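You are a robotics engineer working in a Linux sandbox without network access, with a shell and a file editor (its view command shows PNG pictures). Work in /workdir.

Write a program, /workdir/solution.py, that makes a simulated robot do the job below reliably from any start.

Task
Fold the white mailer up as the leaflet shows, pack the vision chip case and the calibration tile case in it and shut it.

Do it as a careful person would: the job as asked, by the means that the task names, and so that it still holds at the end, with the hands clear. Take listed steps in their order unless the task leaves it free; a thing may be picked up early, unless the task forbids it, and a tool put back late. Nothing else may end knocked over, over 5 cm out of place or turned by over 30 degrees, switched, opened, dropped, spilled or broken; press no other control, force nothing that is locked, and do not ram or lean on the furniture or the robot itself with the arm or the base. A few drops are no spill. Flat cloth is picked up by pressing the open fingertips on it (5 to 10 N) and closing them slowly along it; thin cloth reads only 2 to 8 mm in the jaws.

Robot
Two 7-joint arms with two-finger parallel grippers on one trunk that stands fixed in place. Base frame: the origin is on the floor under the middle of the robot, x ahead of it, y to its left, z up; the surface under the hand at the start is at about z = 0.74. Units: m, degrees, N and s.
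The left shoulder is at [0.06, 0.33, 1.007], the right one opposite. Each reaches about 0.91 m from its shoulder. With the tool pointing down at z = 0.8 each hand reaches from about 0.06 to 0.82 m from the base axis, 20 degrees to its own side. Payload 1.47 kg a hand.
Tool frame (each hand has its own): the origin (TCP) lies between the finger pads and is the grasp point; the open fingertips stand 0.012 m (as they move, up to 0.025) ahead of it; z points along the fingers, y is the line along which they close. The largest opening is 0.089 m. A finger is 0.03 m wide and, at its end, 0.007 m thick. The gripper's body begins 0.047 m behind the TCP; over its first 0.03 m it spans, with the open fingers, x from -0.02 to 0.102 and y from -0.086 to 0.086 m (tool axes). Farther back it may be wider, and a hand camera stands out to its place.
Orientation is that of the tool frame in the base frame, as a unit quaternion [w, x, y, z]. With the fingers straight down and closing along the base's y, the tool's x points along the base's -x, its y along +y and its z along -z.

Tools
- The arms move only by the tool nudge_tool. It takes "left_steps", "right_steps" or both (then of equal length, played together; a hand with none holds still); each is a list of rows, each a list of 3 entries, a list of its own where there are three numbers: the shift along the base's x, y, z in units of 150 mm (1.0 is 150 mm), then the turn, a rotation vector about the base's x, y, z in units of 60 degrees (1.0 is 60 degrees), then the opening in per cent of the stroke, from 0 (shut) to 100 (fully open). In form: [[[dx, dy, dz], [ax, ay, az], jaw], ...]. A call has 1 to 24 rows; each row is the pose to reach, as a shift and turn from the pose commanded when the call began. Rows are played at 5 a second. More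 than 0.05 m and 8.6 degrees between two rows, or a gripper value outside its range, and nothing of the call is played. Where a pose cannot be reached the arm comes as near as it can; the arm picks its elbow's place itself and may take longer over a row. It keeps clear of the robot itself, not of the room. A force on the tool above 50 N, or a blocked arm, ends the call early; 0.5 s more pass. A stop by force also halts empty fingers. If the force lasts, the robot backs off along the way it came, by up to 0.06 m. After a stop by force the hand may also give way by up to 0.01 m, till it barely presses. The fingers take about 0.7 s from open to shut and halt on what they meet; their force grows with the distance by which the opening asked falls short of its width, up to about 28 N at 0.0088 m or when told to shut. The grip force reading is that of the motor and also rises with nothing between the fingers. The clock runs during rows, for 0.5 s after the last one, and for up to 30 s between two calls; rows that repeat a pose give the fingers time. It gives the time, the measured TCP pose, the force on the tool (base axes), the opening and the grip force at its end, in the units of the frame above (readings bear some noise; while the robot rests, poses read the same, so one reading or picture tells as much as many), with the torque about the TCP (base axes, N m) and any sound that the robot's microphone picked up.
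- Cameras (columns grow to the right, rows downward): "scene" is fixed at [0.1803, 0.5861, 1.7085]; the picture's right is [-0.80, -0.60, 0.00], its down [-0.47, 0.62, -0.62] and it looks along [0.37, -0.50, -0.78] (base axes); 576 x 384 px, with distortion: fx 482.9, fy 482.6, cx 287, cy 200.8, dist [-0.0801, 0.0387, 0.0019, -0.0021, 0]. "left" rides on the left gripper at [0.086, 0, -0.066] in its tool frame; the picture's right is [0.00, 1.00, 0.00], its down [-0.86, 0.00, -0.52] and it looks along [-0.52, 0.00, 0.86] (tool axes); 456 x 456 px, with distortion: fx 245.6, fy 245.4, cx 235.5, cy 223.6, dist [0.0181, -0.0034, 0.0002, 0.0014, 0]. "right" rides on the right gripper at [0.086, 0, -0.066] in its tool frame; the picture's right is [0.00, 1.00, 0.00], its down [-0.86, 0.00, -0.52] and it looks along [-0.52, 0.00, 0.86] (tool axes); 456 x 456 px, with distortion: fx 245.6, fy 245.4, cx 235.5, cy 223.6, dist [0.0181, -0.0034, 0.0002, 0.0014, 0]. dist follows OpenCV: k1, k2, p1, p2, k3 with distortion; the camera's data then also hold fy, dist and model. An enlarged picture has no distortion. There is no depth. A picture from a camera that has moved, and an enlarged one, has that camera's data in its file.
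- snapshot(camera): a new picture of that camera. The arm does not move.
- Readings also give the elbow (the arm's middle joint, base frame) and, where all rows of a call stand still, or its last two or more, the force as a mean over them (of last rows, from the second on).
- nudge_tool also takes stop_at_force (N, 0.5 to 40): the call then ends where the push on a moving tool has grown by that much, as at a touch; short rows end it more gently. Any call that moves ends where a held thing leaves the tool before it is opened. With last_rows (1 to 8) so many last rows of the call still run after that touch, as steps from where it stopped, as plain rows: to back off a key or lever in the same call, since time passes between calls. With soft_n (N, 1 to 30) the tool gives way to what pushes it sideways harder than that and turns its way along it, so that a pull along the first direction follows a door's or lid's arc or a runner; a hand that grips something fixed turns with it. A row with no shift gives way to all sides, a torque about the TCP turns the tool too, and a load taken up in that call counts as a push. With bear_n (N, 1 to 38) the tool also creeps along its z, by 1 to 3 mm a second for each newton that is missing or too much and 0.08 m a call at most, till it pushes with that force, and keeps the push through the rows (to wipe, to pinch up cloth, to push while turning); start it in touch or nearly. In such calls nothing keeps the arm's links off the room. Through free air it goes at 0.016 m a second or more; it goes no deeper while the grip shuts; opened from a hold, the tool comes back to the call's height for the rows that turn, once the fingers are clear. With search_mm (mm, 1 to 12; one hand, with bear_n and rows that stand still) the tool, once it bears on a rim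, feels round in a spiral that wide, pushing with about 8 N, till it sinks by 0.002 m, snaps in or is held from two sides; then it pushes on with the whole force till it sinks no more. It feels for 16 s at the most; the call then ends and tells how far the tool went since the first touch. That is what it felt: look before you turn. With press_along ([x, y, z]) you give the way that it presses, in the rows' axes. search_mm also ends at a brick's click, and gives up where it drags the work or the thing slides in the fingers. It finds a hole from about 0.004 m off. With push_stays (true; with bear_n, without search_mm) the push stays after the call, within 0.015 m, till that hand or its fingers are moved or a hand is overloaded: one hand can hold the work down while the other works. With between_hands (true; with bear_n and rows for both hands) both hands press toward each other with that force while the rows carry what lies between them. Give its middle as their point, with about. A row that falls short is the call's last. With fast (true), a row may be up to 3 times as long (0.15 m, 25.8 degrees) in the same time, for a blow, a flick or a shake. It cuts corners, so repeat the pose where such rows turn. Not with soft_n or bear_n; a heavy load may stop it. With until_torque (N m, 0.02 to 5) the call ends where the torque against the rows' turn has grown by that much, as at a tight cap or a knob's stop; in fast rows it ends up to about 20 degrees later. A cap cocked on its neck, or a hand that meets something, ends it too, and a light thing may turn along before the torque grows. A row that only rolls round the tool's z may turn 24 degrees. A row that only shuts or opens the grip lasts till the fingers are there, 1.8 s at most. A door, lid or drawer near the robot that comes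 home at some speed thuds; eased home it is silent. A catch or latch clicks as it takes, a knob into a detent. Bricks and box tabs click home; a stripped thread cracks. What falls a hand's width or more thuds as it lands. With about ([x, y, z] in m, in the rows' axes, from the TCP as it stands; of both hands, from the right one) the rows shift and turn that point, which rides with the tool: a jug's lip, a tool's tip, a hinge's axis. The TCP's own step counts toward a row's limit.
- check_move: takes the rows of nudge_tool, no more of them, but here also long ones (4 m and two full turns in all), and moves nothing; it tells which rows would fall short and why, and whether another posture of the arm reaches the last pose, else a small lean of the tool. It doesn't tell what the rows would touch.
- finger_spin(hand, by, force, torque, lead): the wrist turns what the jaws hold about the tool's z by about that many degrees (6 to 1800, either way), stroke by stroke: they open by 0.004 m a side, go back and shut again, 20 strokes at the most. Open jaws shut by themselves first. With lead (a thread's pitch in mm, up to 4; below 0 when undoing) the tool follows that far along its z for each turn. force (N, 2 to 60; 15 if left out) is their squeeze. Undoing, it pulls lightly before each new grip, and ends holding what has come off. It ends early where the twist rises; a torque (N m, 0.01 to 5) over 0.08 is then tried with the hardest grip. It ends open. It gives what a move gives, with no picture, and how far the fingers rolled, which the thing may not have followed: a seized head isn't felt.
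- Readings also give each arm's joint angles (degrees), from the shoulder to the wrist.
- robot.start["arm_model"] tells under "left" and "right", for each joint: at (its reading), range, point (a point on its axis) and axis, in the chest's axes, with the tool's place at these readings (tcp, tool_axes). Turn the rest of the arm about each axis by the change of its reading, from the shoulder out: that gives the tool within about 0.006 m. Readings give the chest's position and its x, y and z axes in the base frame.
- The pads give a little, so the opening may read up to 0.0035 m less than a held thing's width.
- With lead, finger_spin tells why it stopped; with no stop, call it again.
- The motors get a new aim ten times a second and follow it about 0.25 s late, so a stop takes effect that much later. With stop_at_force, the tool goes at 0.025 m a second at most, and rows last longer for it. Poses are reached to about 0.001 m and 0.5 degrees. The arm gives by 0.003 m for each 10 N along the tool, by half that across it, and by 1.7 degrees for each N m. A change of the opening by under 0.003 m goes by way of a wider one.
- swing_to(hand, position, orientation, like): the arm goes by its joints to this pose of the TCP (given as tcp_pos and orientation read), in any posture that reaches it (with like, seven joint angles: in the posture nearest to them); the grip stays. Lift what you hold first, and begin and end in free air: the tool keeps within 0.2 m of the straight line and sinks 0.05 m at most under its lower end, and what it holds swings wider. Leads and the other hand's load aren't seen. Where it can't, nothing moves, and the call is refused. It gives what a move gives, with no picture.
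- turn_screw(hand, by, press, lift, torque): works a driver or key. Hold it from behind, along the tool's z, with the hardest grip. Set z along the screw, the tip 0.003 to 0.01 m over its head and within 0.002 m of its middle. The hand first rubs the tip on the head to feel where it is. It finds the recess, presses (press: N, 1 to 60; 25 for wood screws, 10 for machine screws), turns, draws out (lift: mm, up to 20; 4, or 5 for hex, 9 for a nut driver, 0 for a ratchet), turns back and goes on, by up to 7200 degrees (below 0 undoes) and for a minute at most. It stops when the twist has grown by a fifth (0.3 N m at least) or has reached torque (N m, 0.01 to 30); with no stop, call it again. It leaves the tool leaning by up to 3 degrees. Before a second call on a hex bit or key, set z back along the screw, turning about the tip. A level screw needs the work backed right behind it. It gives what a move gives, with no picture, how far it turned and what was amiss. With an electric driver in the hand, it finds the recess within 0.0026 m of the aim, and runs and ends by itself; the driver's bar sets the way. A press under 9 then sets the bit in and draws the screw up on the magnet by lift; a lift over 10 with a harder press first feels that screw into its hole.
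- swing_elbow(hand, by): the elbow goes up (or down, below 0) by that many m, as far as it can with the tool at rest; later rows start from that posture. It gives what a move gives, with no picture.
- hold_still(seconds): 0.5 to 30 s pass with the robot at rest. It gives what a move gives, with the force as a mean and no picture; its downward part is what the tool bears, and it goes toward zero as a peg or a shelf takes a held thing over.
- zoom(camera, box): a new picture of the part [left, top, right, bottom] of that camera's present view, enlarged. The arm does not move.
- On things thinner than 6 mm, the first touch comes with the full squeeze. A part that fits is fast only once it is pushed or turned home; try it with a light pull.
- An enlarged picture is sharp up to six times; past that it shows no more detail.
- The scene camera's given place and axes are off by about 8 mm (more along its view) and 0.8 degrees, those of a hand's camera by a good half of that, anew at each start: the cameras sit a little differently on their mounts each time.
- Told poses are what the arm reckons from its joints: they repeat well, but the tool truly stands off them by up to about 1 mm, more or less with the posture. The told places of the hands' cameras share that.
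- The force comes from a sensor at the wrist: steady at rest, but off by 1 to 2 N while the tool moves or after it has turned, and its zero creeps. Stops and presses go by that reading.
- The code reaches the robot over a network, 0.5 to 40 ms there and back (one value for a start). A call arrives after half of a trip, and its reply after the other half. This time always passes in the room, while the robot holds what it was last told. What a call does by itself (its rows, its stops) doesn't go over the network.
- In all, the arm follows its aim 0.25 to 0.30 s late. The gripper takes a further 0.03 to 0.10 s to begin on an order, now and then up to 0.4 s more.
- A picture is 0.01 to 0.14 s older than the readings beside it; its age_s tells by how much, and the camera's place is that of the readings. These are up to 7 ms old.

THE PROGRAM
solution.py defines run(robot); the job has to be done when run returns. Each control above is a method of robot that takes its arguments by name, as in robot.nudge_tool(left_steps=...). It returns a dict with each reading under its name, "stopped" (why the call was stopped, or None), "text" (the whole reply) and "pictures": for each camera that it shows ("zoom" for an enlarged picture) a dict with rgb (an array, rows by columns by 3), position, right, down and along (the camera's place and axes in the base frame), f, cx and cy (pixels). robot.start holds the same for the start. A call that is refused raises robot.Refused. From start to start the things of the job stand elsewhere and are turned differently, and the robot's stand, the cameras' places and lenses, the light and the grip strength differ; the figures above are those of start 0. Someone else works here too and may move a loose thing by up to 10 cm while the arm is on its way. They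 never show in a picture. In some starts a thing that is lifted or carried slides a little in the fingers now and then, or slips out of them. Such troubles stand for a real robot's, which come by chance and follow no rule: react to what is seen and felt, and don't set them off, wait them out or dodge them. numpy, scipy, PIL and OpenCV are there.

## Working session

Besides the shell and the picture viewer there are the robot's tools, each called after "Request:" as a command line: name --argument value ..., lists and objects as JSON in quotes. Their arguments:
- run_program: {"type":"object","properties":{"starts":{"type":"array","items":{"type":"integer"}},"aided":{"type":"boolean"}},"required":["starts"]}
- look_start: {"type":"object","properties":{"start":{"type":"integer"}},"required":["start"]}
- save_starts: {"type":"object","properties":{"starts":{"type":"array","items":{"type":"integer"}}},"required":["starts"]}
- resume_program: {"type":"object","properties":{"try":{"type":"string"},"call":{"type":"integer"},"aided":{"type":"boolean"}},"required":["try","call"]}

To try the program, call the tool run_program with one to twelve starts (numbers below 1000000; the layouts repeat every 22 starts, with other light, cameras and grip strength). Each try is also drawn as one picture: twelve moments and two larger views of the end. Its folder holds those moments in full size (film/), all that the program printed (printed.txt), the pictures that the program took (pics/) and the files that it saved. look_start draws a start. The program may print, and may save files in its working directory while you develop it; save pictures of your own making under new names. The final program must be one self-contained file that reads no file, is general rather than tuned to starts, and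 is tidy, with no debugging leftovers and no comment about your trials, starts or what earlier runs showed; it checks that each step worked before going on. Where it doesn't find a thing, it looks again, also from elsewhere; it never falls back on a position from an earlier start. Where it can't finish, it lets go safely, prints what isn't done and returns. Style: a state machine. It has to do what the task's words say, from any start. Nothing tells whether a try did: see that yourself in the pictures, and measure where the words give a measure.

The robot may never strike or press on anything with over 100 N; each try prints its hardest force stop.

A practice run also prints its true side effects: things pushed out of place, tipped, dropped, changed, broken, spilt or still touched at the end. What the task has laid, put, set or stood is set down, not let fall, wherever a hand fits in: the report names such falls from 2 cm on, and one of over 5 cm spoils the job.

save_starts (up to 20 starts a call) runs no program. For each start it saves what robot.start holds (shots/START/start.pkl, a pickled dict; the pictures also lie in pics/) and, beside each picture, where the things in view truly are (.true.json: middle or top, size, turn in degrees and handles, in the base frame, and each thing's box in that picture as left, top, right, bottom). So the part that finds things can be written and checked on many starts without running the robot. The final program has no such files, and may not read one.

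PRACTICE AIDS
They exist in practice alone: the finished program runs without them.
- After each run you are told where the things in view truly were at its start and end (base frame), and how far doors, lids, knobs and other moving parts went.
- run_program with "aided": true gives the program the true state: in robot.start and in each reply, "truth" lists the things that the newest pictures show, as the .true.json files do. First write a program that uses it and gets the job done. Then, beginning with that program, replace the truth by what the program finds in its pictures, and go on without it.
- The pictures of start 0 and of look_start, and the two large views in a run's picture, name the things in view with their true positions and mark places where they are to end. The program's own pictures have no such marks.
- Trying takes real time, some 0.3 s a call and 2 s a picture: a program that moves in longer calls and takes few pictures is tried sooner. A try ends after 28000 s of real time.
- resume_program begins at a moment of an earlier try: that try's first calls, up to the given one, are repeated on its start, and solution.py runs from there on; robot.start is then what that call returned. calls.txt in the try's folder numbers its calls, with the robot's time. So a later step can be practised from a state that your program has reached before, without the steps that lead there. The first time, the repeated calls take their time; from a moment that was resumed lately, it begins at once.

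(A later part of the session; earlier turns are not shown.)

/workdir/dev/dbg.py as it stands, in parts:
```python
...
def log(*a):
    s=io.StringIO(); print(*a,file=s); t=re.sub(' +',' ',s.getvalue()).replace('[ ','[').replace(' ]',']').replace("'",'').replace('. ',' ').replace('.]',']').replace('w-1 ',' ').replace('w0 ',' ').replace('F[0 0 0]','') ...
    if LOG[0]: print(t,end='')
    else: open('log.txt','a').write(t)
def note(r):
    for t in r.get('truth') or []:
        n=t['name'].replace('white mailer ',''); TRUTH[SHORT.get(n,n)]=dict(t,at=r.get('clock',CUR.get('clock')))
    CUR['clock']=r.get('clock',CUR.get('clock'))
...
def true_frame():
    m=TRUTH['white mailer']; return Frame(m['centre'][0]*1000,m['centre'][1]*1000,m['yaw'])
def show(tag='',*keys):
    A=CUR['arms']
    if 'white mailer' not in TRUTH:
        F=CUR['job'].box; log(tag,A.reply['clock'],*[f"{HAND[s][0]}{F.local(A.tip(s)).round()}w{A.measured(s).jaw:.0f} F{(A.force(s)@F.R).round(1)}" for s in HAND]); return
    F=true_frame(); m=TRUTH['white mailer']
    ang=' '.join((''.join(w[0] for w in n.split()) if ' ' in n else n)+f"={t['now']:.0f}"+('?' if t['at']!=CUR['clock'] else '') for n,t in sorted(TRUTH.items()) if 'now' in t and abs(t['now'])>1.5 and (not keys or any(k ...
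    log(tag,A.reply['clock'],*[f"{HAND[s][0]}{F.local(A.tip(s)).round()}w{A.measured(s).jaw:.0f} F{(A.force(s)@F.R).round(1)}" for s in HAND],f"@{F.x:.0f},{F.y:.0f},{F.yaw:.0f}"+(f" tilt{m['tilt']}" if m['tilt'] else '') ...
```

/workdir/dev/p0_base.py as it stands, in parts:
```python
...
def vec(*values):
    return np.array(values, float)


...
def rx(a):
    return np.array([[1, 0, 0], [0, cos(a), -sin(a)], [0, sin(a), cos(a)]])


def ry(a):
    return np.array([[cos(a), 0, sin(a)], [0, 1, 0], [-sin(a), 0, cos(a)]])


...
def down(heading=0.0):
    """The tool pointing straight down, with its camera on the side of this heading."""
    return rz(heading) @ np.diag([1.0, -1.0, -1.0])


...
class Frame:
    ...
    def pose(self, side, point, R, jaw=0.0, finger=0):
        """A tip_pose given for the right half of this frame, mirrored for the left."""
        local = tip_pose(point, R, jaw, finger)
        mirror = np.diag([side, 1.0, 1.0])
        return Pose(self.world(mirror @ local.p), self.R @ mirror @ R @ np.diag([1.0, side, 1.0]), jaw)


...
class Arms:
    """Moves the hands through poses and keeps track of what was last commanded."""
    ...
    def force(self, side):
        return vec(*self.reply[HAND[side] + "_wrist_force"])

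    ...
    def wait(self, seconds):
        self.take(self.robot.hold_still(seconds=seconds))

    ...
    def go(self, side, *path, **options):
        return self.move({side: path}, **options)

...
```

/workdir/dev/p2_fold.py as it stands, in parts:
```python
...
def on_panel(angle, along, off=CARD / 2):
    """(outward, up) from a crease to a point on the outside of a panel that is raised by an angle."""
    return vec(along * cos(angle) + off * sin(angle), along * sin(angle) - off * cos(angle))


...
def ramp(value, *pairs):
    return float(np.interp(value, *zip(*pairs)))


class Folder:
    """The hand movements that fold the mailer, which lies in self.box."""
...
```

```bash
cd /workdir && ls dev runs && cat dev/p0_base.py
```

```text
dev:
cam.py
dbg.py
e1.py
e2.py
e3.py
e4.py
e5.py
e6.py
e7.py
e8.py
e9.py
lib0.py
loc.py
p0_base.py
p2_fold.py
rep.py
sim.py
tile.py

runs:
002_start0
003_start2
004_start8
005_start8
006_start8
007_start8
008_start8
009_start8
010_start8
011_start8
012_start8
013_start8
014_start8
015_start8
016_start8
017_start8
"""Folds a roll-end mailer from its flat blank, packs two cases in it and shuts it.

Lengths are in mm and angles in degrees. The mailer's frame lies on the table under the middle of
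its floor, with x to its right side wall and y to its lid. It is folded with its front to the robot.
"""
import re
from collections import namedtuple

import cv2
import numpy as np
from scipy.spatial.transform import Rotation

# ---------------------------------------------------------------- geometry

LEFT, RIGHT = -1, 1
HAND = {LEFT: "left", RIGHT: "right"}
TABLE_Z = 740.0
STROKE = 88.9

Pose = namedtuple("Pose", "p R jaw")


def vec(*values):
    return np.array(values, float)


def sin(angle):
    return np.sin(np.radians(angle))


def cos(angle):
    return np.cos(np.radians(angle))


def wrap(angle, period=360.0):
    return (angle + period / 2) % period - period / 2


def rx(a):
    return np.array([[1, 0, 0], [0, cos(a), -sin(a)], [0, sin(a), cos(a)]])


def ry(a):
    return np.array([[cos(a), 0, sin(a)], [0, 1, 0], [-sin(a), 0, cos(a)]])


def rz(a):
    return np.array([[cos(a), -sin(a), 0], [sin(a), cos(a), 0], [0, 0, 1]])


def turn_between(start, end):
    return Rotation.from_matrix(end @ start.T).as_rotvec(degrees=True)


def blend(a, b, share):
    turn = Rotation.from_rotvec(share * turn_between(a.R, b.R), degrees=True).as_matrix()
    return Pose(a.p + share * (b.p - a.p), turn @ a.R, a.jaw + share * (b.jaw - a.jaw))


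def down(heading=0.0):
    """The tool pointing straight down, with its camera on the side of this heading."""
    return rz(heading) @ np.diag([1.0, -1.0, -1.0])


def tip_reach(jaw):
    """How far the fingertips stand ahead of the TCP: they swing on 55 mm links."""
    return np.sqrt(55.0 ** 2 - (jaw / 2 - 9.5) ** 2) - 29.9 - 0.5 * jaw / STROKE


def tip_pose(point, R, jaw=0.0, finger=0):
    """The pose with the middle of the fingertips, or one pad's end (finger = +-1), at a point."""
    return Pose(np.asarray(point, float) - R @ vec(0, finger * jaw / 2, tip_reach(jaw)), R, jaw)


class Frame:
    """A place and heading on the table."""

    def __init__(self, x, y, yaw):
        self.x, self.y, self.yaw = float(x), float(y), float(wrap(yaw))
        self.origin, self.R = vec(x, y, TABLE_Z), rz(yaw)

    def world(self, points):
        return np.asarray(points, float) @ self.R.T + self.origin

    def local(self, points):
        return (np.asarray(points, float) - self.origin) @ self.R

    def pose(self, side, point, R, jaw=0.0, finger=0):
        """A tip_pose given for the right half of this frame, mirrored for the left."""
        local = tip_pose(point, R, jaw, finger)
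        mirror = np.diag([side, 1.0, 1.0])
        return Pose(self.world(mirror @ local.p), self.R @ mirror @ R @ np.diag([1.0, side, 1.0]), jaw)


class Trouble(Exception):
    """A step did not work."""


# ---------------------------------------------------------------- arms

class Arms:
    """Moves the hands through poses and keeps track of what was last commanded."""

    def __init__(self, robot):
        self.robot = robot
        self.reply = robot.start
        self.aim = {side: self.measured(side) for side in HAND}
        self.heard = ""

    def measured(self, side):
        name = HAND[side]
        w, x, y, z = self.reply[name + "_orientation"]
        return Pose(1000 * vec(*self.reply[name + "_tcp_pos"]), Rotation.from_quat([x, y, z, w]).as_matrix(),
                    min(STROKE, 1000 * self.reply[name + "_grip_width"]))

    def tip(self, side, finger=0):
        p, R, jaw = self.measured(side)
        return p + R @ vec(0, finger * jaw / 2, tip_reach(jaw))

    def force(self, side):
        return vec(*self.reply[HAND[side] + "_wrist_force"])

    def take(self, reply):
        self.reply = reply
        self.heard += reply["text"]

    def wait(self, seconds):
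        self.take(self.robot.hold_still(seconds=seconds))

    def swing(self, side, pose, like):
        x, y, z, w = Rotation.from_matrix(pose.R).as_quat().tolist()
        self.take(self.robot.swing_to(hand=HAND[side], position=(pose.p / 1000).tolist(),
                                      orientation=[w, x, y, z], like=[float(a) for a in like]))
        self.aim[side] = pose._replace(jaw=self.aim[side].jaw)
        if self.reply["stopped"]:
            self.aim[side] = self.measured(side)
            raise Trouble(f"the {HAND[side]} arm was stopped: {self.reply['stopped']}")

    def go(self, side, *path, **options):
        return self.move({side: path}, **options)

    def move(self, paths, step=40.0, turn=8.0, touch=None, carrying=False):
        """Plays the hands' paths together, in rows of at most this step and turn.

        With touch (N) it ends at a touch and tells whether there was one.
        """
        rows = self.rows(paths, step, turn)
        options = {"stop_at_force": touch} if touch else {}
        while rows:
            part = rows[:24]
            steps = {HAND[side] + "_steps": [self.relative(side, row[side]) for row in part] for side in part[0]}
            self.take(self.robot.nudge_tool(**steps, **options))
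            why = self.reply["stopped"]
            if not why:
                self.aim.update(part[-1])
                rows = rows[24:]
            elif touch and "as much as was asked" in self.reply["text"]:
                for side in part[0]:
                    self.aim[side] = self.nearest_on(side, [self.aim[side]] + [row[side] for row in part])
                return True
            else:
                before = self.aim
                self.aim = {side: self.measured(side)._replace(jaw=before[side].jaw) for side in HAND}
                card_slid_off = re.search(r"row (\d+).*left the tool", why)
                if carrying or not card_slid_off:
                    raise Trouble(f"a move was {why}")
                rest = [{**before, **row} for row in rows[int(card_slid_off.group(1)) - 1:]]
                rows = self.rows({side: [row[side] for row in rest] for side in HAND}, step, turn)
        return False

    def rows(self, paths, step, turn):
        rows, last = [], {side: self.aim[side] for side in paths}
        for index in range(max(len(path) for path in paths.values())):
            goal = {side: path[min(index, len(path) - 1)] for side, path in paths.items()}
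            need = max(max(np.linalg.norm(goal[side].p - last[side].p) / step,
                           np.linalg.norm(turn_between(last[side].R, goal[side].R)) / turn) for side in paths)
            count = max(1, int(np.ceil(need - 1e-6)))
            rows += [{side: blend(last[side], goal[side], i / count) for side in paths} for i in range(1, count + 1)]
            last = goal
        return rows

    def relative(self, side, pose):
        start = self.aim[side]
        return [((pose.p - start.p) / 150).tolist(), (turn_between(start.R, pose.R) / 60).tolist(),
                float(np.clip(100 * pose.jaw / STROKE, 0, 100))]

    def nearest_on(self, side, path):
        here = self.measured(side).p
        near = []
        for a, b in zip(path, path[1:]):
            along = b.p - a.p
            near.append(blend(a, b, np.clip((here - a.p) @ along / max(along @ along, 1e-9), 0, 1)))
        return min(near, key=lambda pose: np.linalg.norm(pose.p - here))


# ---------------------------------------------------------------- the mailer's shape

CARD = 3.0
Panel = namedtuple("Panel", "parent pivot axis outline")


def blank_panels():
    """Each panel of the flat blank: its parent, a point and the direction of its crease, its outline."""
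    def whole(half):
        return half + [(-x, y) for x, y in reversed(half)]

    ear = [(100, 62.2), (150, 62.2), (153.8, 66.2), (153.8, 102), (129, 116), (100, 118)]
    panels = {
        "floor": (None, (0, 0), (1, 0), whole([(103.2, -59), (103.2, 59)])),
        "front": ("floor", (0, -59), (-1, 0), whole([(100.7, -120), (100.7, -59)])),
        "back": ("floor", (0, 59), (1, 0), whole([(100.7, 59), (100.7, 120)])),
        "lid": ("back", (0, 120), (1, 0), whole([(92.5, 120), (92.5, 235)])),
        "tuck": ("lid", (0, 235), (1, 0),
                 whole([(87, 235), (87, 267), (85.5, 276), (81, 283), (74, 287.5), (65, 289)])),
    }
    for side, name in HAND.items():
        half = {
            "front ear": ("front", 100, [(x, -y) for x, y in reversed(ear)]),
            "back ear": ("back", 100, ear),
            "outer": ("floor", 103.2, [(103.2, -60.5), (164.4, -60.5), (164.4, 60.5), (103.2, 60.5)]),
            "top": (name + " outer", 164.4, [(164.4, -56), (171, -56), (171, 56), (164.4, 56)]),
            "inner": (name + " top", 171, [(171, -56), (229.2, -53), (229.2, 53), (171, 56)]),
            "wing": ("lid", 92, [(92, 122.5), (100, 124), (109, 128), (118, 134.5), (126, 143), (134, 155),
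                                 (143, 171.5), (143, 210), (92, 228)]),
        }
        for part, (parent, crease, outline) in half.items():
            panels[f"{name} {part}"] = (parent, (side * crease, 0), (0, -side),
                                        [(side * x, y) for x, y in outline][::side])
    return {name: Panel(parent, vec(*pivot, CARD / 2), vec(*axis, 0), vec(*[(x, y, CARD / 2) for x, y in outline]))
            for name, (parent, pivot, axis, outline) in panels.items()}


PANELS = blank_panels()
```

```bash
cd /workdir && cat dev/p2_fold.py && cat dev/e9.py && cat dev/dbg.py
```

```text
# ---------------------------------------------------------------- folding

def on_panel(angle, along, off=CARD / 2):
    """(outward, up) from a crease to a point on the outside of a panel that is raised by an angle."""
    return vec(along * cos(angle) + off * sin(angle), along * sin(angle) - off * cos(angle))


def under_edge(angle, length, depth, tilt):
    """The same for the end of a tilted pad that reaches in under the panel's edge by a depth."""
    return on_panel(angle, length) - on_panel(max(angle, 90 - tilt), depth, 0)


def lifted(pose, by):
    return pose._replace(p=pose.p + vec(0, 0, by))


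def backed(pose, by):
    return pose._replace(p=pose.p - by * pose.R[:, 2])


def sweep(first, last, step):
    return np.linspace(first, last, int(np.ceil(abs(last - first) / step)) + 1)


def ramp(value, *pairs):
    return float(np.interp(value, *zip(*pairs)))


class Folder:
    """The hand movements that fold the mailer, which lies in self.box."""

    SET_TIME = 6.0
    LEANING = ry(25) @ down()

    def __init__(self, arms):
        self.arms = arms
        self.box = None

    def ready(self):
        for side in (RIGHT, LEFT):
            self.arms.swing(side, Pose(vec(480, -side * 250, 1000), down(-side * 45), STROKE),
                            [side * 10, 0, 0, 100, 0, 80, side * 55])

    def aside(self, side):
        return self.box.pose(side, (200, -10, 130), self.LEANING)

    def press(self, side, pose, force=30.0):
        """Lowers a hand from just above something until it presses straight down on it with this force."""
        arms = self.arms
        arms.go(side, lifted(pose, 4))
        free, felt, aim, stiffness = arms.force(side), np.zeros(3), pose.p, 2.0
        for _ in range(8):
            shift = (felt - vec(0, 0, min(force, 2 * felt[2] + 9))) / stiffness
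            aim, before = aim + shift, felt
            arms.go(side, pose._replace(p=aim), step=8)
            felt = arms.force(side) - free
            stiffness = max(stiffness, np.linalg.norm(felt - before) / (np.linalg.norm(shift) + 0.5))
            if felt[2] > 0.85 * force and np.hypot(*felt[:2]) < 0.2 * force:
                return
            if felt[2] < 2 and pose.p[2] - aim[2] > 12:
                break
        raise Trouble("the holding hand got no hold")

    def on_floor(self, side, y=8):
        return self.box.pose(side, (36, y, CARD + 6), self.LEANING)

    def on_rim(self, side):
        return self.box.pose(side, (111, -15, 61.5), self.LEANING)

    def back_wall(self, overhang):
        arms, box = self.arms, self.box
        slant = rx(45) @ down(180)
        holder = box.pose(LEFT, (10, -32, CARD + 3), slant)
        lever = box.pose(LEFT, (30, -98, CARD + 3), slant)

        def lifter(angle, x=68.0, jaw=48.0):
            R = rz(ramp(angle, (25, 0), (75, 70), (110, 80))) @ ry(ramp(angle, (25, 62), (80, 15), (130, 0))) \
                @ rx(ramp(angle, (8, 10), (30, 22))) @ down(90)
            below = ramp(angle, (8, 11), (30, 15), (80, 2))
            out, up = on_panel(angle, ramp(angle, (25, 200), (80, 186)), below)
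            return box.pose(RIGHT, (x - ramp(angle, (25, 0), (80, 6)), 59 + out, CARD / 2 + up), R, jaw, 1)

        arms.move({LEFT: [lifted(lever, 80), lifted(lever, 6)],
                   RIGHT: [lifted(lifter(8, 96), 80), lifter(8, 96)]})
        arms.go(LEFT, lifted(lever, -2 - (overhang - 8) * sin(15)), step=3); show('seesaw')
        arms.go(RIGHT, lifter(8), step=8); show('under')
        arms.go(LEFT, lifted(lever, 6), step=4); show('rests')
        arms.go(LEFT, lifted(holder, 16))
        self.press(LEFT, holder, 36); show('hold')
        last = 8
        for a in (30, 50, 70, 115, 138):
            arms.go(RIGHT, *[lifter(b) for b in sweep(last, a, 6)[1:]]); show(a); last=a
        arms.wait(self.SET_TIME)
        arms.go(RIGHT, *[lifter(b, jaw=56) for b in sweep(138, 70, 10)], lifted(lifter(70, jaw=56), 70)); show('rest')

    def front_wall(self):
        arms, box = self.arms, self.box

        def lifter(angle, length=60.0):
            tilt = ramp(angle, (20, 38), (90, 22))
            out, up = under_edge(angle, length, 12, tilt)
            return box.pose(RIGHT, (65, -59 - out, CARD / 2 + up), rx(tilt) @ down(180), 34, -1)

        start = lifted(lifter(0, 76), 40)
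        arms.move({LEFT: [box.pose(LEFT, (10, -35, 40), rx(45) @ down(180)), box.pose(LEFT, (150, -80, 90), down(100)),
                          box.pose(LEFT, (100, -30, 60), self.LEANING), lifted(self.on_floor(LEFT, 12), 20)],
                   RIGHT: [box.pose(RIGHT, (200, 100, 270), down(170), 34), box.pose(RIGHT, (220, -60, 230), down(180), 34),
                           box.pose(RIGHT, (180, -130, 120), rx(20) @ down(180), 34), start]})
        self.press(LEFT, self.on_floor(LEFT, 12)); show('hold')
        arms.go(RIGHT, lifter(-2, 76), lifter(-2), step=12); show('edge')
        arms.go(RIGHT, *[lifter(a) for a in sweep(8, 60, 10)]); show(60)
        arms.go(RIGHT, *[lifter(a) for a in sweep(70, 143, 10)]); show(143)
        arms.wait(self.SET_TIME)
        arms.go(RIGHT, *[lifter(a) for a in sweep(130, 70, 15)], lifted(lifter(70), 40)); show('rest')

    def ear(self, side, end):
        """Folds in the front (end = -1) or back (+1) ear of one side."""
        arms, box = self.arms, self.box

        def pusher(angle, gap=0.0):
            out, inward = on_panel(angle, ramp(angle, (0, 44), (90, 38)), ramp(angle, (0, 14), (90, 13)) + gap)
            R = rz(-end * ramp(angle, (30, 0), (140, 35))) @ ry(40) @ down()
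            return box.pose(side, (100 + out, end * (62 - inward), 23), R)

        arms.go(side, backed(pusher(0, 14), 70), pusher(0, 14))
        arms.go(side, *[pusher(a) for a in sweep(0, 45, 15)]); show('ear45')
        arms.go(side, *[pusher(a) for a in sweep(60, 90, 15)]); show('ear90')
        arms.go(side, *[pusher(a) for a in sweep(105, 155, 15)]); show('ear')
        arms.wait(3.0)
        arms.go(side, *[pusher(a) for a in sweep(135, 75, 20)], backed(pusher(70), 70)); show('rest')

    def side_wall(self, side):
        arms, box = self.arms, self.box

        def lifter(angle, length=125.0):
            tilt = ramp(angle, (40, 42), (90, 15))
            out, up = under_edge(angle, length, 17, tilt)
            R = ry(tilt) @ rx(ramp(angle, (15, 5), (65, 27))) @ down(90)
            return box.pose(side, (103.2 + out, 0, CARD / 2 + up), R, ramp(angle, (30, 80), (70, 24)), 1)

        def roll(angle, along):
            """The point on the inner wall's outside when it is rolled over by this angle."""
            up, inward = on_panel(min(90, 0.6 * angle), 6.6, 0) + on_panel(angle, along)
            return vec(103.2 - inward, 0, 62.7 + up)

        def roller(angle, along, tilt, jaw, finger):
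            return box.pose(side, roll(angle, along) + vec(0, 0, 6), ry(tilt) @ rx(27) @ down(90), jaw, finger)

        arms.go(side, box.pose(side, (260, -90, 60), ry(30) @ rx(20) @ down(90), 80), lifted(lifter(12, 160), 5), lifter(12))
        for first, last in ((20, 50), (57, 90)):
            arms.go(side, *[lifter(b) for b in sweep(first, last, 8)]); show(last)
        arms.go(side, *[roller(a, 44, 15, 24, 1) for a in sweep(10, 45, 12)]); show(45)
        arms.go(side, *[roller(a, 44, ramp(a, (45, 15), (95, 5)), 24, 1) for a in sweep(55, 95, 12)]); show('flat')
        arms.go(side, roller(95, 44, 5, 3, 1), roller(95, 44, 0, 3, 1), roller(95, 47, -8, 3, -1)); show('over')
        arms.go(side, *[roller(95, 47, -8, jaw, -1) for jaw in sweep(10, 66, 8)]); show('open')
        for first,last in ((105,140),(150,180)):
            arms.go(side, *[roller(a, 47, ramp(a, (95, -8), (130, 0)), 104.7 - roll(a, 47)[0] + ramp(a, (105, 10), (135, 0)), -1)
                        for a in sweep(first, last, 8)]); show(last)
        arms.go(side, arms.aim[side]._replace(jaw=0)); show('squeeze')
        arms.go(side, arms.aim[side]._replace(jaw=30))
        arms.go(side, backed(arms.aim[side], 70)); show('rest')
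        arms.go(side, self.aside(side))

    def hold_rim(self, side):
        self.arms.go(side, lifted(self.on_rim(side), 40))
        self.press(side, self.on_rim(side), 18); show('hold')

    def on_lid(self, lean, x, along, inward=0.0):
        """A point by the open lid, which stands in line with the back wall at this angle."""
        out, up = on_panel(lean, 61 + along, -inward)
        return vec(x, 59 + out, CARD / 2 + up)

    def tuck(self, side=RIGHT, lean=87.0):
        arms, box = self.arms, self.box

        def pinch(angle, jaw=0.0):
            along, inward = on_panel(angle, 33, 0)
            return box.pose(side, self.on_lid(lean, 58, 115 + along, inward), rx(angle + lean - 90) @ ry(80) @ down(), jaw)

        arms.go(side, box.pose(side, (230, 40, 190), ry(60) @ down(), 50), backed(pinch(0, 50), 70), pinch(0, 50))
        arms.go(side, pinch(0)); show('pinch')
        arms.go(side, *[pinch(a) for a in sweep(0, 60, 8)]); show(60)
        arms.go(side, *[pinch(a) for a in sweep(60, 105, 8)]); show(105)
        arms.wait(2.0)
        arms.go(side, *[pinch(a) for a in sweep(105, 60, 8)], pinch(60, 30))
        arms.go(side, backed(pinch(60, 30), 130)); show('rest')

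    def wing(self, side, lean=87.0):
        arms, box = self.arms, self.box

        def pusher(angle, gap=0.0):
            out, inward = on_panel(angle, 40, ramp(angle, (0, 14), (100, 1.5)) + gap)
            jaw = ramp(angle, (100, 50), (130, inward + 1.5))
            return box.pose(side, self.on_lid(lean, 92 + 6.5 + out, 58, inward), rx(lean - 90) @ ry(60) @ down(), jaw, 1)

        arms.go(side, backed(pusher(0, 12), 80), pusher(0, 12))
        arms.go(side, *[pusher(a) for a in sweep(0, 90, 15)]); show(90)
        arms.go(side, *[pusher(a) for a in sweep(100, 158, 10)]); show('wing')
        arms.wait(self.SET_TIME)
        arms.go(side, *[pusher(a) for a in sweep(145, 85, 15)], backed(pusher(85), 90)); show('rest')
        arms.go(side, self.aside(side))

    def shut(self, side=RIGHT):
        arms, box = self.arms, self.box

        def spot(lid, along, tuck=0.0, beyond=0.0):
            out, up = on_panel(90 + lid, along, 0) + on_panel(90 + lid + tuck, beyond)
            return vec(15, 61 + out, 62.5 + up)

        def one_finger(lid, tilt, jaw):
            return box.pose(side, spot(lid, 80), rx(tilt) @ down(), jaw, -1)

        def two_fingers(lid, tuck):
            across = spot(lid, 80) - spot(lid, 115, tuck, 28)
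            return one_finger(lid, np.degrees(np.arctan2(across[2], across[1])), np.linalg.norm(across))

        def first(lid):
            return box.pose(side, spot(lid, ramp(lid, (10, 105), (45, 80))), rx(-15) @ down(), 85, -1)

        arms.go(side, box.pose(side, (200, 40, 240), down(), 85), lifted(first(-12), 70), first(-12)); show('behind')
        arms.go(side, *[first(a) for a in sweep(-5, 20, 6)]); show(20)
        arms.go(side, *[first(a) for a in sweep(25, 48, 6)]); show(48)
        arms.go(side, *[two_fingers(ramp(t, (65, 48), (110, 56)), t) for t in sweep(65, 110, 8)]); show('bent')
        arms.go(side, *[two_fingers(a, 110) for a in sweep(58, 70, 3)]); show('in')
        arms.go(side, *[one_finger(70, tilt, ramp(tilt, (0, 70), (35, 50))) for tilt in sweep(35, 0, 7)]); show('free')
        arms.go(side, *[one_finger(70, -3, jaw) for jaw in sweep(70, 10, 10)])
        arms.go(side, *[one_finger(a, -3, 10) for a in sweep(70, 92, 3)]); show('down')
        arms.wait(10)
        arms.go(side, lifted(arms.aim[side], 10), lifted(arms.aim[side], 80), step=10); show('rest')

    def hold_floor(self, holder, y=0.0):
        """Lets this hand take over holding the floor."""
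        arms = self.arms
        for side in HAND:
            x, _, z = self.box.local(arms.tip(side))
            if abs(x) < 90 and z < 30:
                arms.go(side, lifted(arms.measured(side), 12)._replace(jaw=0.0))
                if side == holder:
                    break
                arms.go(side, lifted(self.on_floor(side, -5), 95))
        else:
            arms.move({-holder: [self.aside(-holder)], holder: [self.aside(holder), lifted(self.on_floor(holder, -5), 95)]})
        self.press(holder, self.on_floor(holder, y), 24); show('hold')

    def start_side_wall(self, side):
        """Lifts a side wall by its front edge, which overhangs the table, until it stays off the table."""
        arms, box = self.arms, self.box

        def lifter(angle, y=-56.0):
            out, up = on_panel(angle, 48, ramp(angle, (0, 20), (60, 17)))
            return box.pose(side, (103.2 + out, y + 2, up), rx(60) @ down(90))

        arms.go(side, self.aside(side), lifted(lifter(0, -75), 90), lifter(-4, -75), lifter(-4)); show('under')
        arms.go(side, *[lifter(a) for a in sweep(5, 65, 10)]); show('up')
        arms.go(side, *[lifter(a) for a in sweep(50, 15, 15)], lifter(15, -85)); show('rest')

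    def draw_to(self, goal):
        """Draws the mailer to a new place by its front wall, and holds its floor down there."""
        arms = self.arms

        def pinch(box, jaw):
            return box.pose(RIGHT, (65, -64, 38), rx(8) @ down(180), jaw)

        arms.go(LEFT, lifted(arms.measured(LEFT), 12)._replace(jaw=0.0))
        arms.go(RIGHT, backed(pinch(self.box, 44), 40), pinch(self.box, 44), pinch(self.box, 0)); show('pinch')
        arms.move({LEFT: [lifted(self.on_floor(LEFT, 0), 12), self.carried(lifted(self.on_floor(LEFT, 0), 12), goal)],
                   RIGHT: [pinch(self.box, 0), pinch(goal, 0)]}, step=8); show('drawn')
        self.box = goal
        arms.go(RIGHT, pinch(goal, 30), backed(pinch(goal, 30), 50))
        arms.go(RIGHT, goal.pose(RIGHT, (220, -80, 130), down(170)), goal.pose(RIGHT, (220, -80, 130), down(80)),
                self.aside(RIGHT)); show('free')

    def carried(self, pose, goal):
        return Pose(goal.world(self.box.local(pose.p)), goal.R @ self.box.R.T @ pose.R, pose.jaw)


EDGE=445
def drag(f,x):
    A=f.arms
    for i in range(5):
        f.box=true_frame(); d=x-f.box.x
        if abs(d)<3: break
        if i==0: p=f.box.pose(RIGHT,(0,45,3),down(90)); A.go(RIGHT,lifted(p,30)); f.press(RIGHT,p,20)
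        A.go(RIGHT,A.aim[RIGHT]._replace(p=A.aim[RIGHT].p+(1.3*d+np.sign(d)*(5 if i==0 else 0),0,0)),step=4); show('drag')
    A.go(RIGHT,lifted(A.measured(RIGHT),20)._replace(jaw=0),lifted(A.measured(RIGHT),80)._replace(jaw=0))
STEPS=['drag(f,EDGE+75)','f.back_wall(45)','f.front_wall()','f.draw_to(Frame(EDGE+33,f.box.y/2,-90))','f.hold_floor(-1)','f.ear(1,-1)','f.ear(1,1)','f.hold_floor(1)','f.ear(-1,-1)','f.ear(-1,1)','f.start_side_wall(-1)','f.side_wall(-1)','f.hold_floor(-1)','f.start_side_wall(1)','f.side_wall(1)']
def steps(f,S):
    for c in S:
        f.box=true_frame(); log('==',c); eval(c)
        if 'back_wall' in c and TRUTH['back']['now']<60: return
        if 'front_wall' in c and TRUTH['front']['now']<60: return
def run(robot):
    A=Arms(robot); CUR['arms']=A; note(robot.start); f=Folder(A)
    try: steps(f,STEPS[1:])
    except Trouble as e: log(e)

# ---- development only
import io,re,time,pickle
np.set_printoptions(precision=1,suppress=True,linewidth=250)
TRUTH={}; LOG=[None]; CUR={}
SHORT={'front wall':'front','back wall':'back','lid':'lid','tuck flap':'tuck'}
for s_ in ('left','right'):
    for k_,v_ in {'front ear':'front ear','back ear':'back ear','outer':'outer wall','top':'wall top','inner':'inner wall','wing':'lid wing'}.items(): SHORT[f'{s_} {v_}']=f'{s_} {k_}'
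def log(*a):
    s=io.StringIO(); print(*a,file=s); t=re.sub(' +',' ',s.getvalue()).replace('[ ','[').replace(' ]',']').replace("'",'').replace('. ',' ').replace('.]',']').replace('w-1 ',' ').replace('w0 ',' ').replace('F[0 0 0]','').replace('array','')
    if LOG[0]: print(t,end='')
    else: open('log.txt','a').write(t)
def note(r):
    for t in r.get('truth') or []:
        n=t['name'].replace('white mailer ',''); TRUTH[SHORT.get(n,n)]=dict(t,at=r.get('clock',CUR.get('clock')))
    CUR['clock']=r.get('clock',CUR.get('clock'))
_take=Arms.take
def take(self,r):
    _take(self,r); note(r)
    e=[l for l in r['text'].split('\n') if l and not l.startswith(('clock','left_','right_','chest','left joints','right joints','stops so','hardest')) and 'as much as was asked' not in l and 'mean' not in l]
    if e: log('  !',r['clock'],[x[:150] for x in e])
Arms.take=take
def true_frame():
    m=TRUTH['white mailer']; return Frame(m['centre'][0]*1000,m['centre'][1]*1000,m['yaw'])
def show(tag='',*keys):
    A=CUR['arms']
    if 'white mailer' not in TRUTH:
        F=CUR['job'].box; log(tag,A.reply['clock'],*[f"{HAND[s][0]}{F.local(A.tip(s)).round()}w{A.measured(s).jaw:.0f} F{(A.force(s)@F.R).round(1)}" for s in HAND]); return
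    F=true_frame(); m=TRUTH['white mailer']
    ang=' '.join((''.join(w[0] for w in n.split()) if ' ' in n else n)+f"={t['now']:.0f}"+('?' if t['at']!=CUR['clock'] else '') for n,t in sorted(TRUTH.items()) if 'now' in t and abs(t['now'])>1.5 and (not keys or any(k in n for k in keys)))
    log(tag,A.reply['clock'],*[f"{HAND[s][0]}{F.local(A.tip(s)).round()}w{A.measured(s).jaw:.0f} F{(A.force(s)@F.R).round(1)}" for s in HAND],f"@{F.x:.0f},{F.y:.0f},{F.yaw:.0f}"+(f" tilt{m['tilt']}" if m['tilt'] else '')+('?' if m['at']!=CUR['clock'] else ''),ang)
```

View /workdir/runs/017_start8/film/10_186s.png

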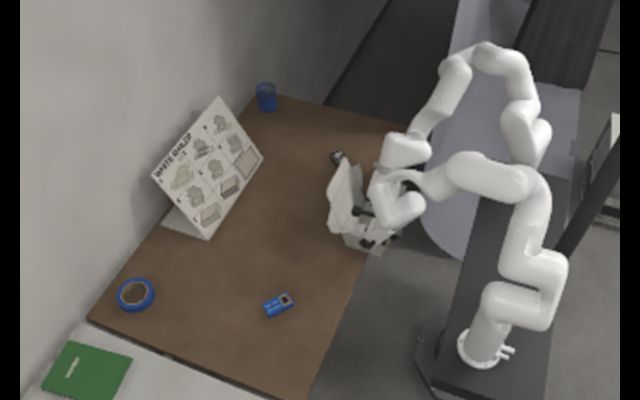

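```bash
cd /workdir && cat > dev/e10.py <<'E'
def run(robot):
    A=arms=Arms(robot); CUR['arms']=A; note(robot.start); f=Folder(A); box=f.box=true_frame(); side=-1
    A.aim[1]=A.aim[1]._replace(jaw=0)
    def roll(angle, along):
        up, inward = on_panel(min(90, 0.55 * angle), 6.6, 0) + on_panel(angle, along)
        return vec(103.2 - inward, 0, 62.7 + up)
    def roller(angle, along, tilt, jaw, finger):
        return box.pose(side, roll(angle, along) + vec(0, 0, 6), ry(tilt) @ rx(27) @ down(90), jaw, finger)
    r=33
    try:
        arms.go(side, roller(95,r,0,48,-1),step=5); show('r')
        for a in (105,115,125,135,145,155,165,172,180):
            arms.go(side, roller(a, r, 0, 104.7 - roll(a, r)[0] + ramp(a, (105, 10), (150, 3),(180,0)), -1)); show(a,'left')
            if a in (135,165): robot.snapshot(camera='left')
            if np.linalg.norm(A.force(side))>25: break
        arms.go(side, arms.aim[side]._replace(jaw=0)); show('squeeze')
        robot.snapshot(camera='left'); robot.snapshot(camera='right')
        arms.go(side, arms.aim[side]._replace(jaw=40)); show('open')
        arms.wait(2); show('rest')
    except Trouble as e: log(e)
E
./mk.sh p0_base.py p2_fold.py dbg.py e10.py; cat mk.sh lg.sh
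```

```text
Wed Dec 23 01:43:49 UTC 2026
#!/bin/bash
cd /workdir/dev; cat "$@" > ../solution.py; python3 -m py_compile ../solution.py; date
#!/bin/bash
cd /workdir; date; d=$(ls -d runs/* | tail -1); echo $d; cut -c1-${1:-230} $d/log.txt
```

Request:
resume_program --try "017_start8" --call 92 --aided true

```text
start 8: the program ran to its end; ended at 196 s after 13 calls; force stops 0; side effects: loan box is still touched; loan box left inner is still touched; picture: runs/018_start8/film.png
truly, at the start (base frame, m): white mailer middle [0.57, 0.041, 0.741], turned -92.0 degrees; vision chip case middle [0.654, 0.415, 0.749], turned 53.0 degrees; white mailer inside top [0.574, 0.041, 0.743], turned -92.0 degrees; calibration tile case middle [0.701, -0.238, 0.749], turned 135.0 degrees; white mailer left front ear middle [0.487, 0.17, 0.741], turned to -0.0 degrees (shut 90.0, open 0.0); white mailer left inner wall middle [0.578, 0.242, 0.741], turned to 0.0 degrees (shut 90.0, open 0.0); white mailer left wall top middle [0.576, 0.209, 0.741], turned to 0.0 degrees (shut 90.0, open 0.0); white mailer left outer wall middle [0.575, 0.175, 0.741], turned to -0.0 degrees (shut 90.0, open 0.0); white mailer right front ear middle [0.478, -0.082, 0.741], turned to -0.0 degrees (shut 90.0, open 0.0); white mailer right inner wall middle [0.563, -0.16, 0.741], turned to 0.0 degrees (shut 90.0, open 0.0); white mailer right wall top middle [0.565, -0.127, 0.741], turned to 0.0 degrees (shut 90.0, open 0.0); white mailer right outer wall middle [0.566, -0.093, 0.741], turned to -0.0 degrees (shut 90.0, open 0.0); white mailer front wall middle [0.481, 0.044, 0.741], turned to -0.0 degrees (shut 90.0, open 0.0); white mailer left back ear middle [0.663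, 0.164, 0.741], turned to 0.0 degrees (shut 90.0, open 0.0); white mailer right back ear middle [0.654, -0.088, 0.741], turned to 0.0 degrees (shut 90.0, open 0.0); white mailer back wall middle [0.66, 0.038, 0.741], turned to -0.0 degrees (shut 90.0, open 0.0)
truly, at the end (base frame, m): white mailer middle [0.48, 0.025, 0.741], turned -91.0 degrees; vision chip case middle [0.654, 0.415, 0.749], turned 53.0 degrees; white mailer inside top [0.484, 0.025, 0.743], turned -91.0 degrees; calibration tile case middle [0.701, -0.238, 0.749], turned 135.0 degrees; white mailer left wall top middle [0.481, 0.128, 0.806], turned to 27.3 degrees (shut 90.0, open 0.0); white mailer left inner wall middle [0.481, 0.101, 0.793], turned to 94.9 degrees (shut 90.0, open 0.0); white mailer left outer wall middle [0.481, 0.129, 0.772], turned to 88.5 degrees (shut 90.0, open 0.0); white mailer left front ear middle [0.44, 0.125, 0.776], turned to 89.1 degrees (shut 90.0, open 0.0); white mailer right front ear middle [0.438, -0.078, 0.776], turned to 83.8 degrees (shut 90.0, open 0.0); white mailer left back ear middle [0.526, 0.125, 0.778], turned to 88.9 degrees (shut 90.0, open 0.0); white mailer right back ear middle [0.524, -0.079, 0.778], turned to 83.5 degrees (shut 90.0, open 0.0); white mailer front wall middle [0.414, 0.025, 0.771], turned to 75.2 degrees (shut 90.0, open 0.0); white mailer back wall middle [0.55, 0.024, 0.77], turned to 69.9 degrees (shut 90.0, open 0.0); white mailer right outer wall middle [0.479, -0.109, 0.741], turned to 0.0 degrees (shut 90.0, open 0.0); white mailer left lid wing middle [0.581, 0.138, 0.854], turned to 0.1 degrees (shut 90.0, open 0.0); white mailer lid middle [0.579, 0.024, 0.853], turned to 0.6 degrees (shut 90.0, open 0.0)
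truly, parts that move: white mailer left front ear turns from 90 (shut) to 0 (open) degrees: -0 at the start, -6.9 to 149.9 on the way, 89.1 at the end; white mailer left inner wall turns from 90 (shut) to 0 (open) degrees: 0 at the start, 0 to 107.2 on the way, 94.9 at the end; white mailer left wall top turns from 90 (shut) to 0 (open) degrees: 0 at the start, 0 to 47.5 on the way, 27.3 at the end; white mailer left outer wall turns from 90 (shut) to 0 (open) degrees: -0 at the start, -0 to 94.4 on the way, 88.5 at the end; white mailer right front ear turns from 90 (shut) to 0 (open) degrees: -0 at the start, -6.9 to 150.4 on the way, 83.8 at the end; white mailer right inner wall turns from 90 (shut) to 0 (open) degrees: 0 at the start, 0 to 0 on the way, 0 at the end; white mailer right wall top turns from 90 (shut) to 0 (open) degrees: 0 at the start, 0 to 0 on the way, 0 at the end; white mailer right outer wall turns from 90 (shut) to 0 (open) degrees: -0 at the start, -0 to 0.1 on the way, 0 at the end
```

```bash
cd /workdir; ./lg.sh; ls runs/018*/pics
```

```text
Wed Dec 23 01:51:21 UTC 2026
runs/018_start8
r 183.0 l[-89 -0 71]w48 F[0.5 2.4 4.5] r[38 0 9] F[0.4 -1.2 21.2] @480,25,-90 back=68 front=75 lbe=87 lfe=88 li=55 lo=85 lt=46 rbe=84 rfe=84
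105 184.3 l[-89 -0 66]w50 F[1.8 2.2 5.3] r[38 0 9] F[0.5 -1.4 21.3] @480,25,-90 lbe=88 lfe=88 li=65 lo=87 lt=43
115 185.0 l[-89 -0 60]w46 F[0.9 1.4 7.1] r[38 0 9] F[0.4 -1.2 20.9] @480,25,-90 lbe=88 lfe=89 li=79 lo=88 lt=36
125 186.3 l[-89 -2 56]w43 F[1.6 0.6 10.5] r[38 1 9] F[0.3 -1.1 21.1] @480,25,-91 lbe=89 lfe=89 li=92 lo=88 lt=29
135 187.7 l[-88 -2 54]w38 F[3.7 -0.7 17.7] r[38 1 9] F[0.1 -1.1 20.7] @480,25,-91 lbe=89 lfe=89 li=100 lo=89 lt=25
145 189.0 l[-87 -2 53]w36 F[5.8 -1.4 23.8] r[38 1 9] F[0 -0.6 20.5] @480,25,-91 lbe=89 lfe=89 li=104 lo=89 lt=22
155 190.3 l[-87 -1 53]w35 F[8.6 -3.3 30.2] r[38 1 9] F[-0.2 -0.6 20.1] @480,25,-91 lbe=89 lfe=89 li=107 lo=89 lt=20
squeeze 191.1 l[-87 -1 53]w35 F[8.7 -3.1 29.9] r[38 1 9] F[-0.5 -0.6 20.3] @480,25,-91 back=69 front=75 lbe=89 lfe=89 li=107 lo=89 lt=20 rbe=84? rfe=84
open 193.7 l[-86 -2 54]w40 F[2.6 1.8 4.1] r[38 1 9] F[0.2 -1.3 21.1] @480,25,-91 back=70 front=75 lbe=89 lfe=89 li=95 lo=88 lt=27 rbe=84 rfe=84
rest 196.2 l[-87 -2 54]w40 F[2.4 1.1 3.9] r[38 1 9] F[0.1 -1.2 21.1] @480,25,-91 back=70 front=75 lbe=89 lfe=89 li=95 lo=88 lt=27 rbe=84 rfe=84
126_left.json
126_left.png
130_left.json
130_left.png
131_right.json
131_right.png
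```

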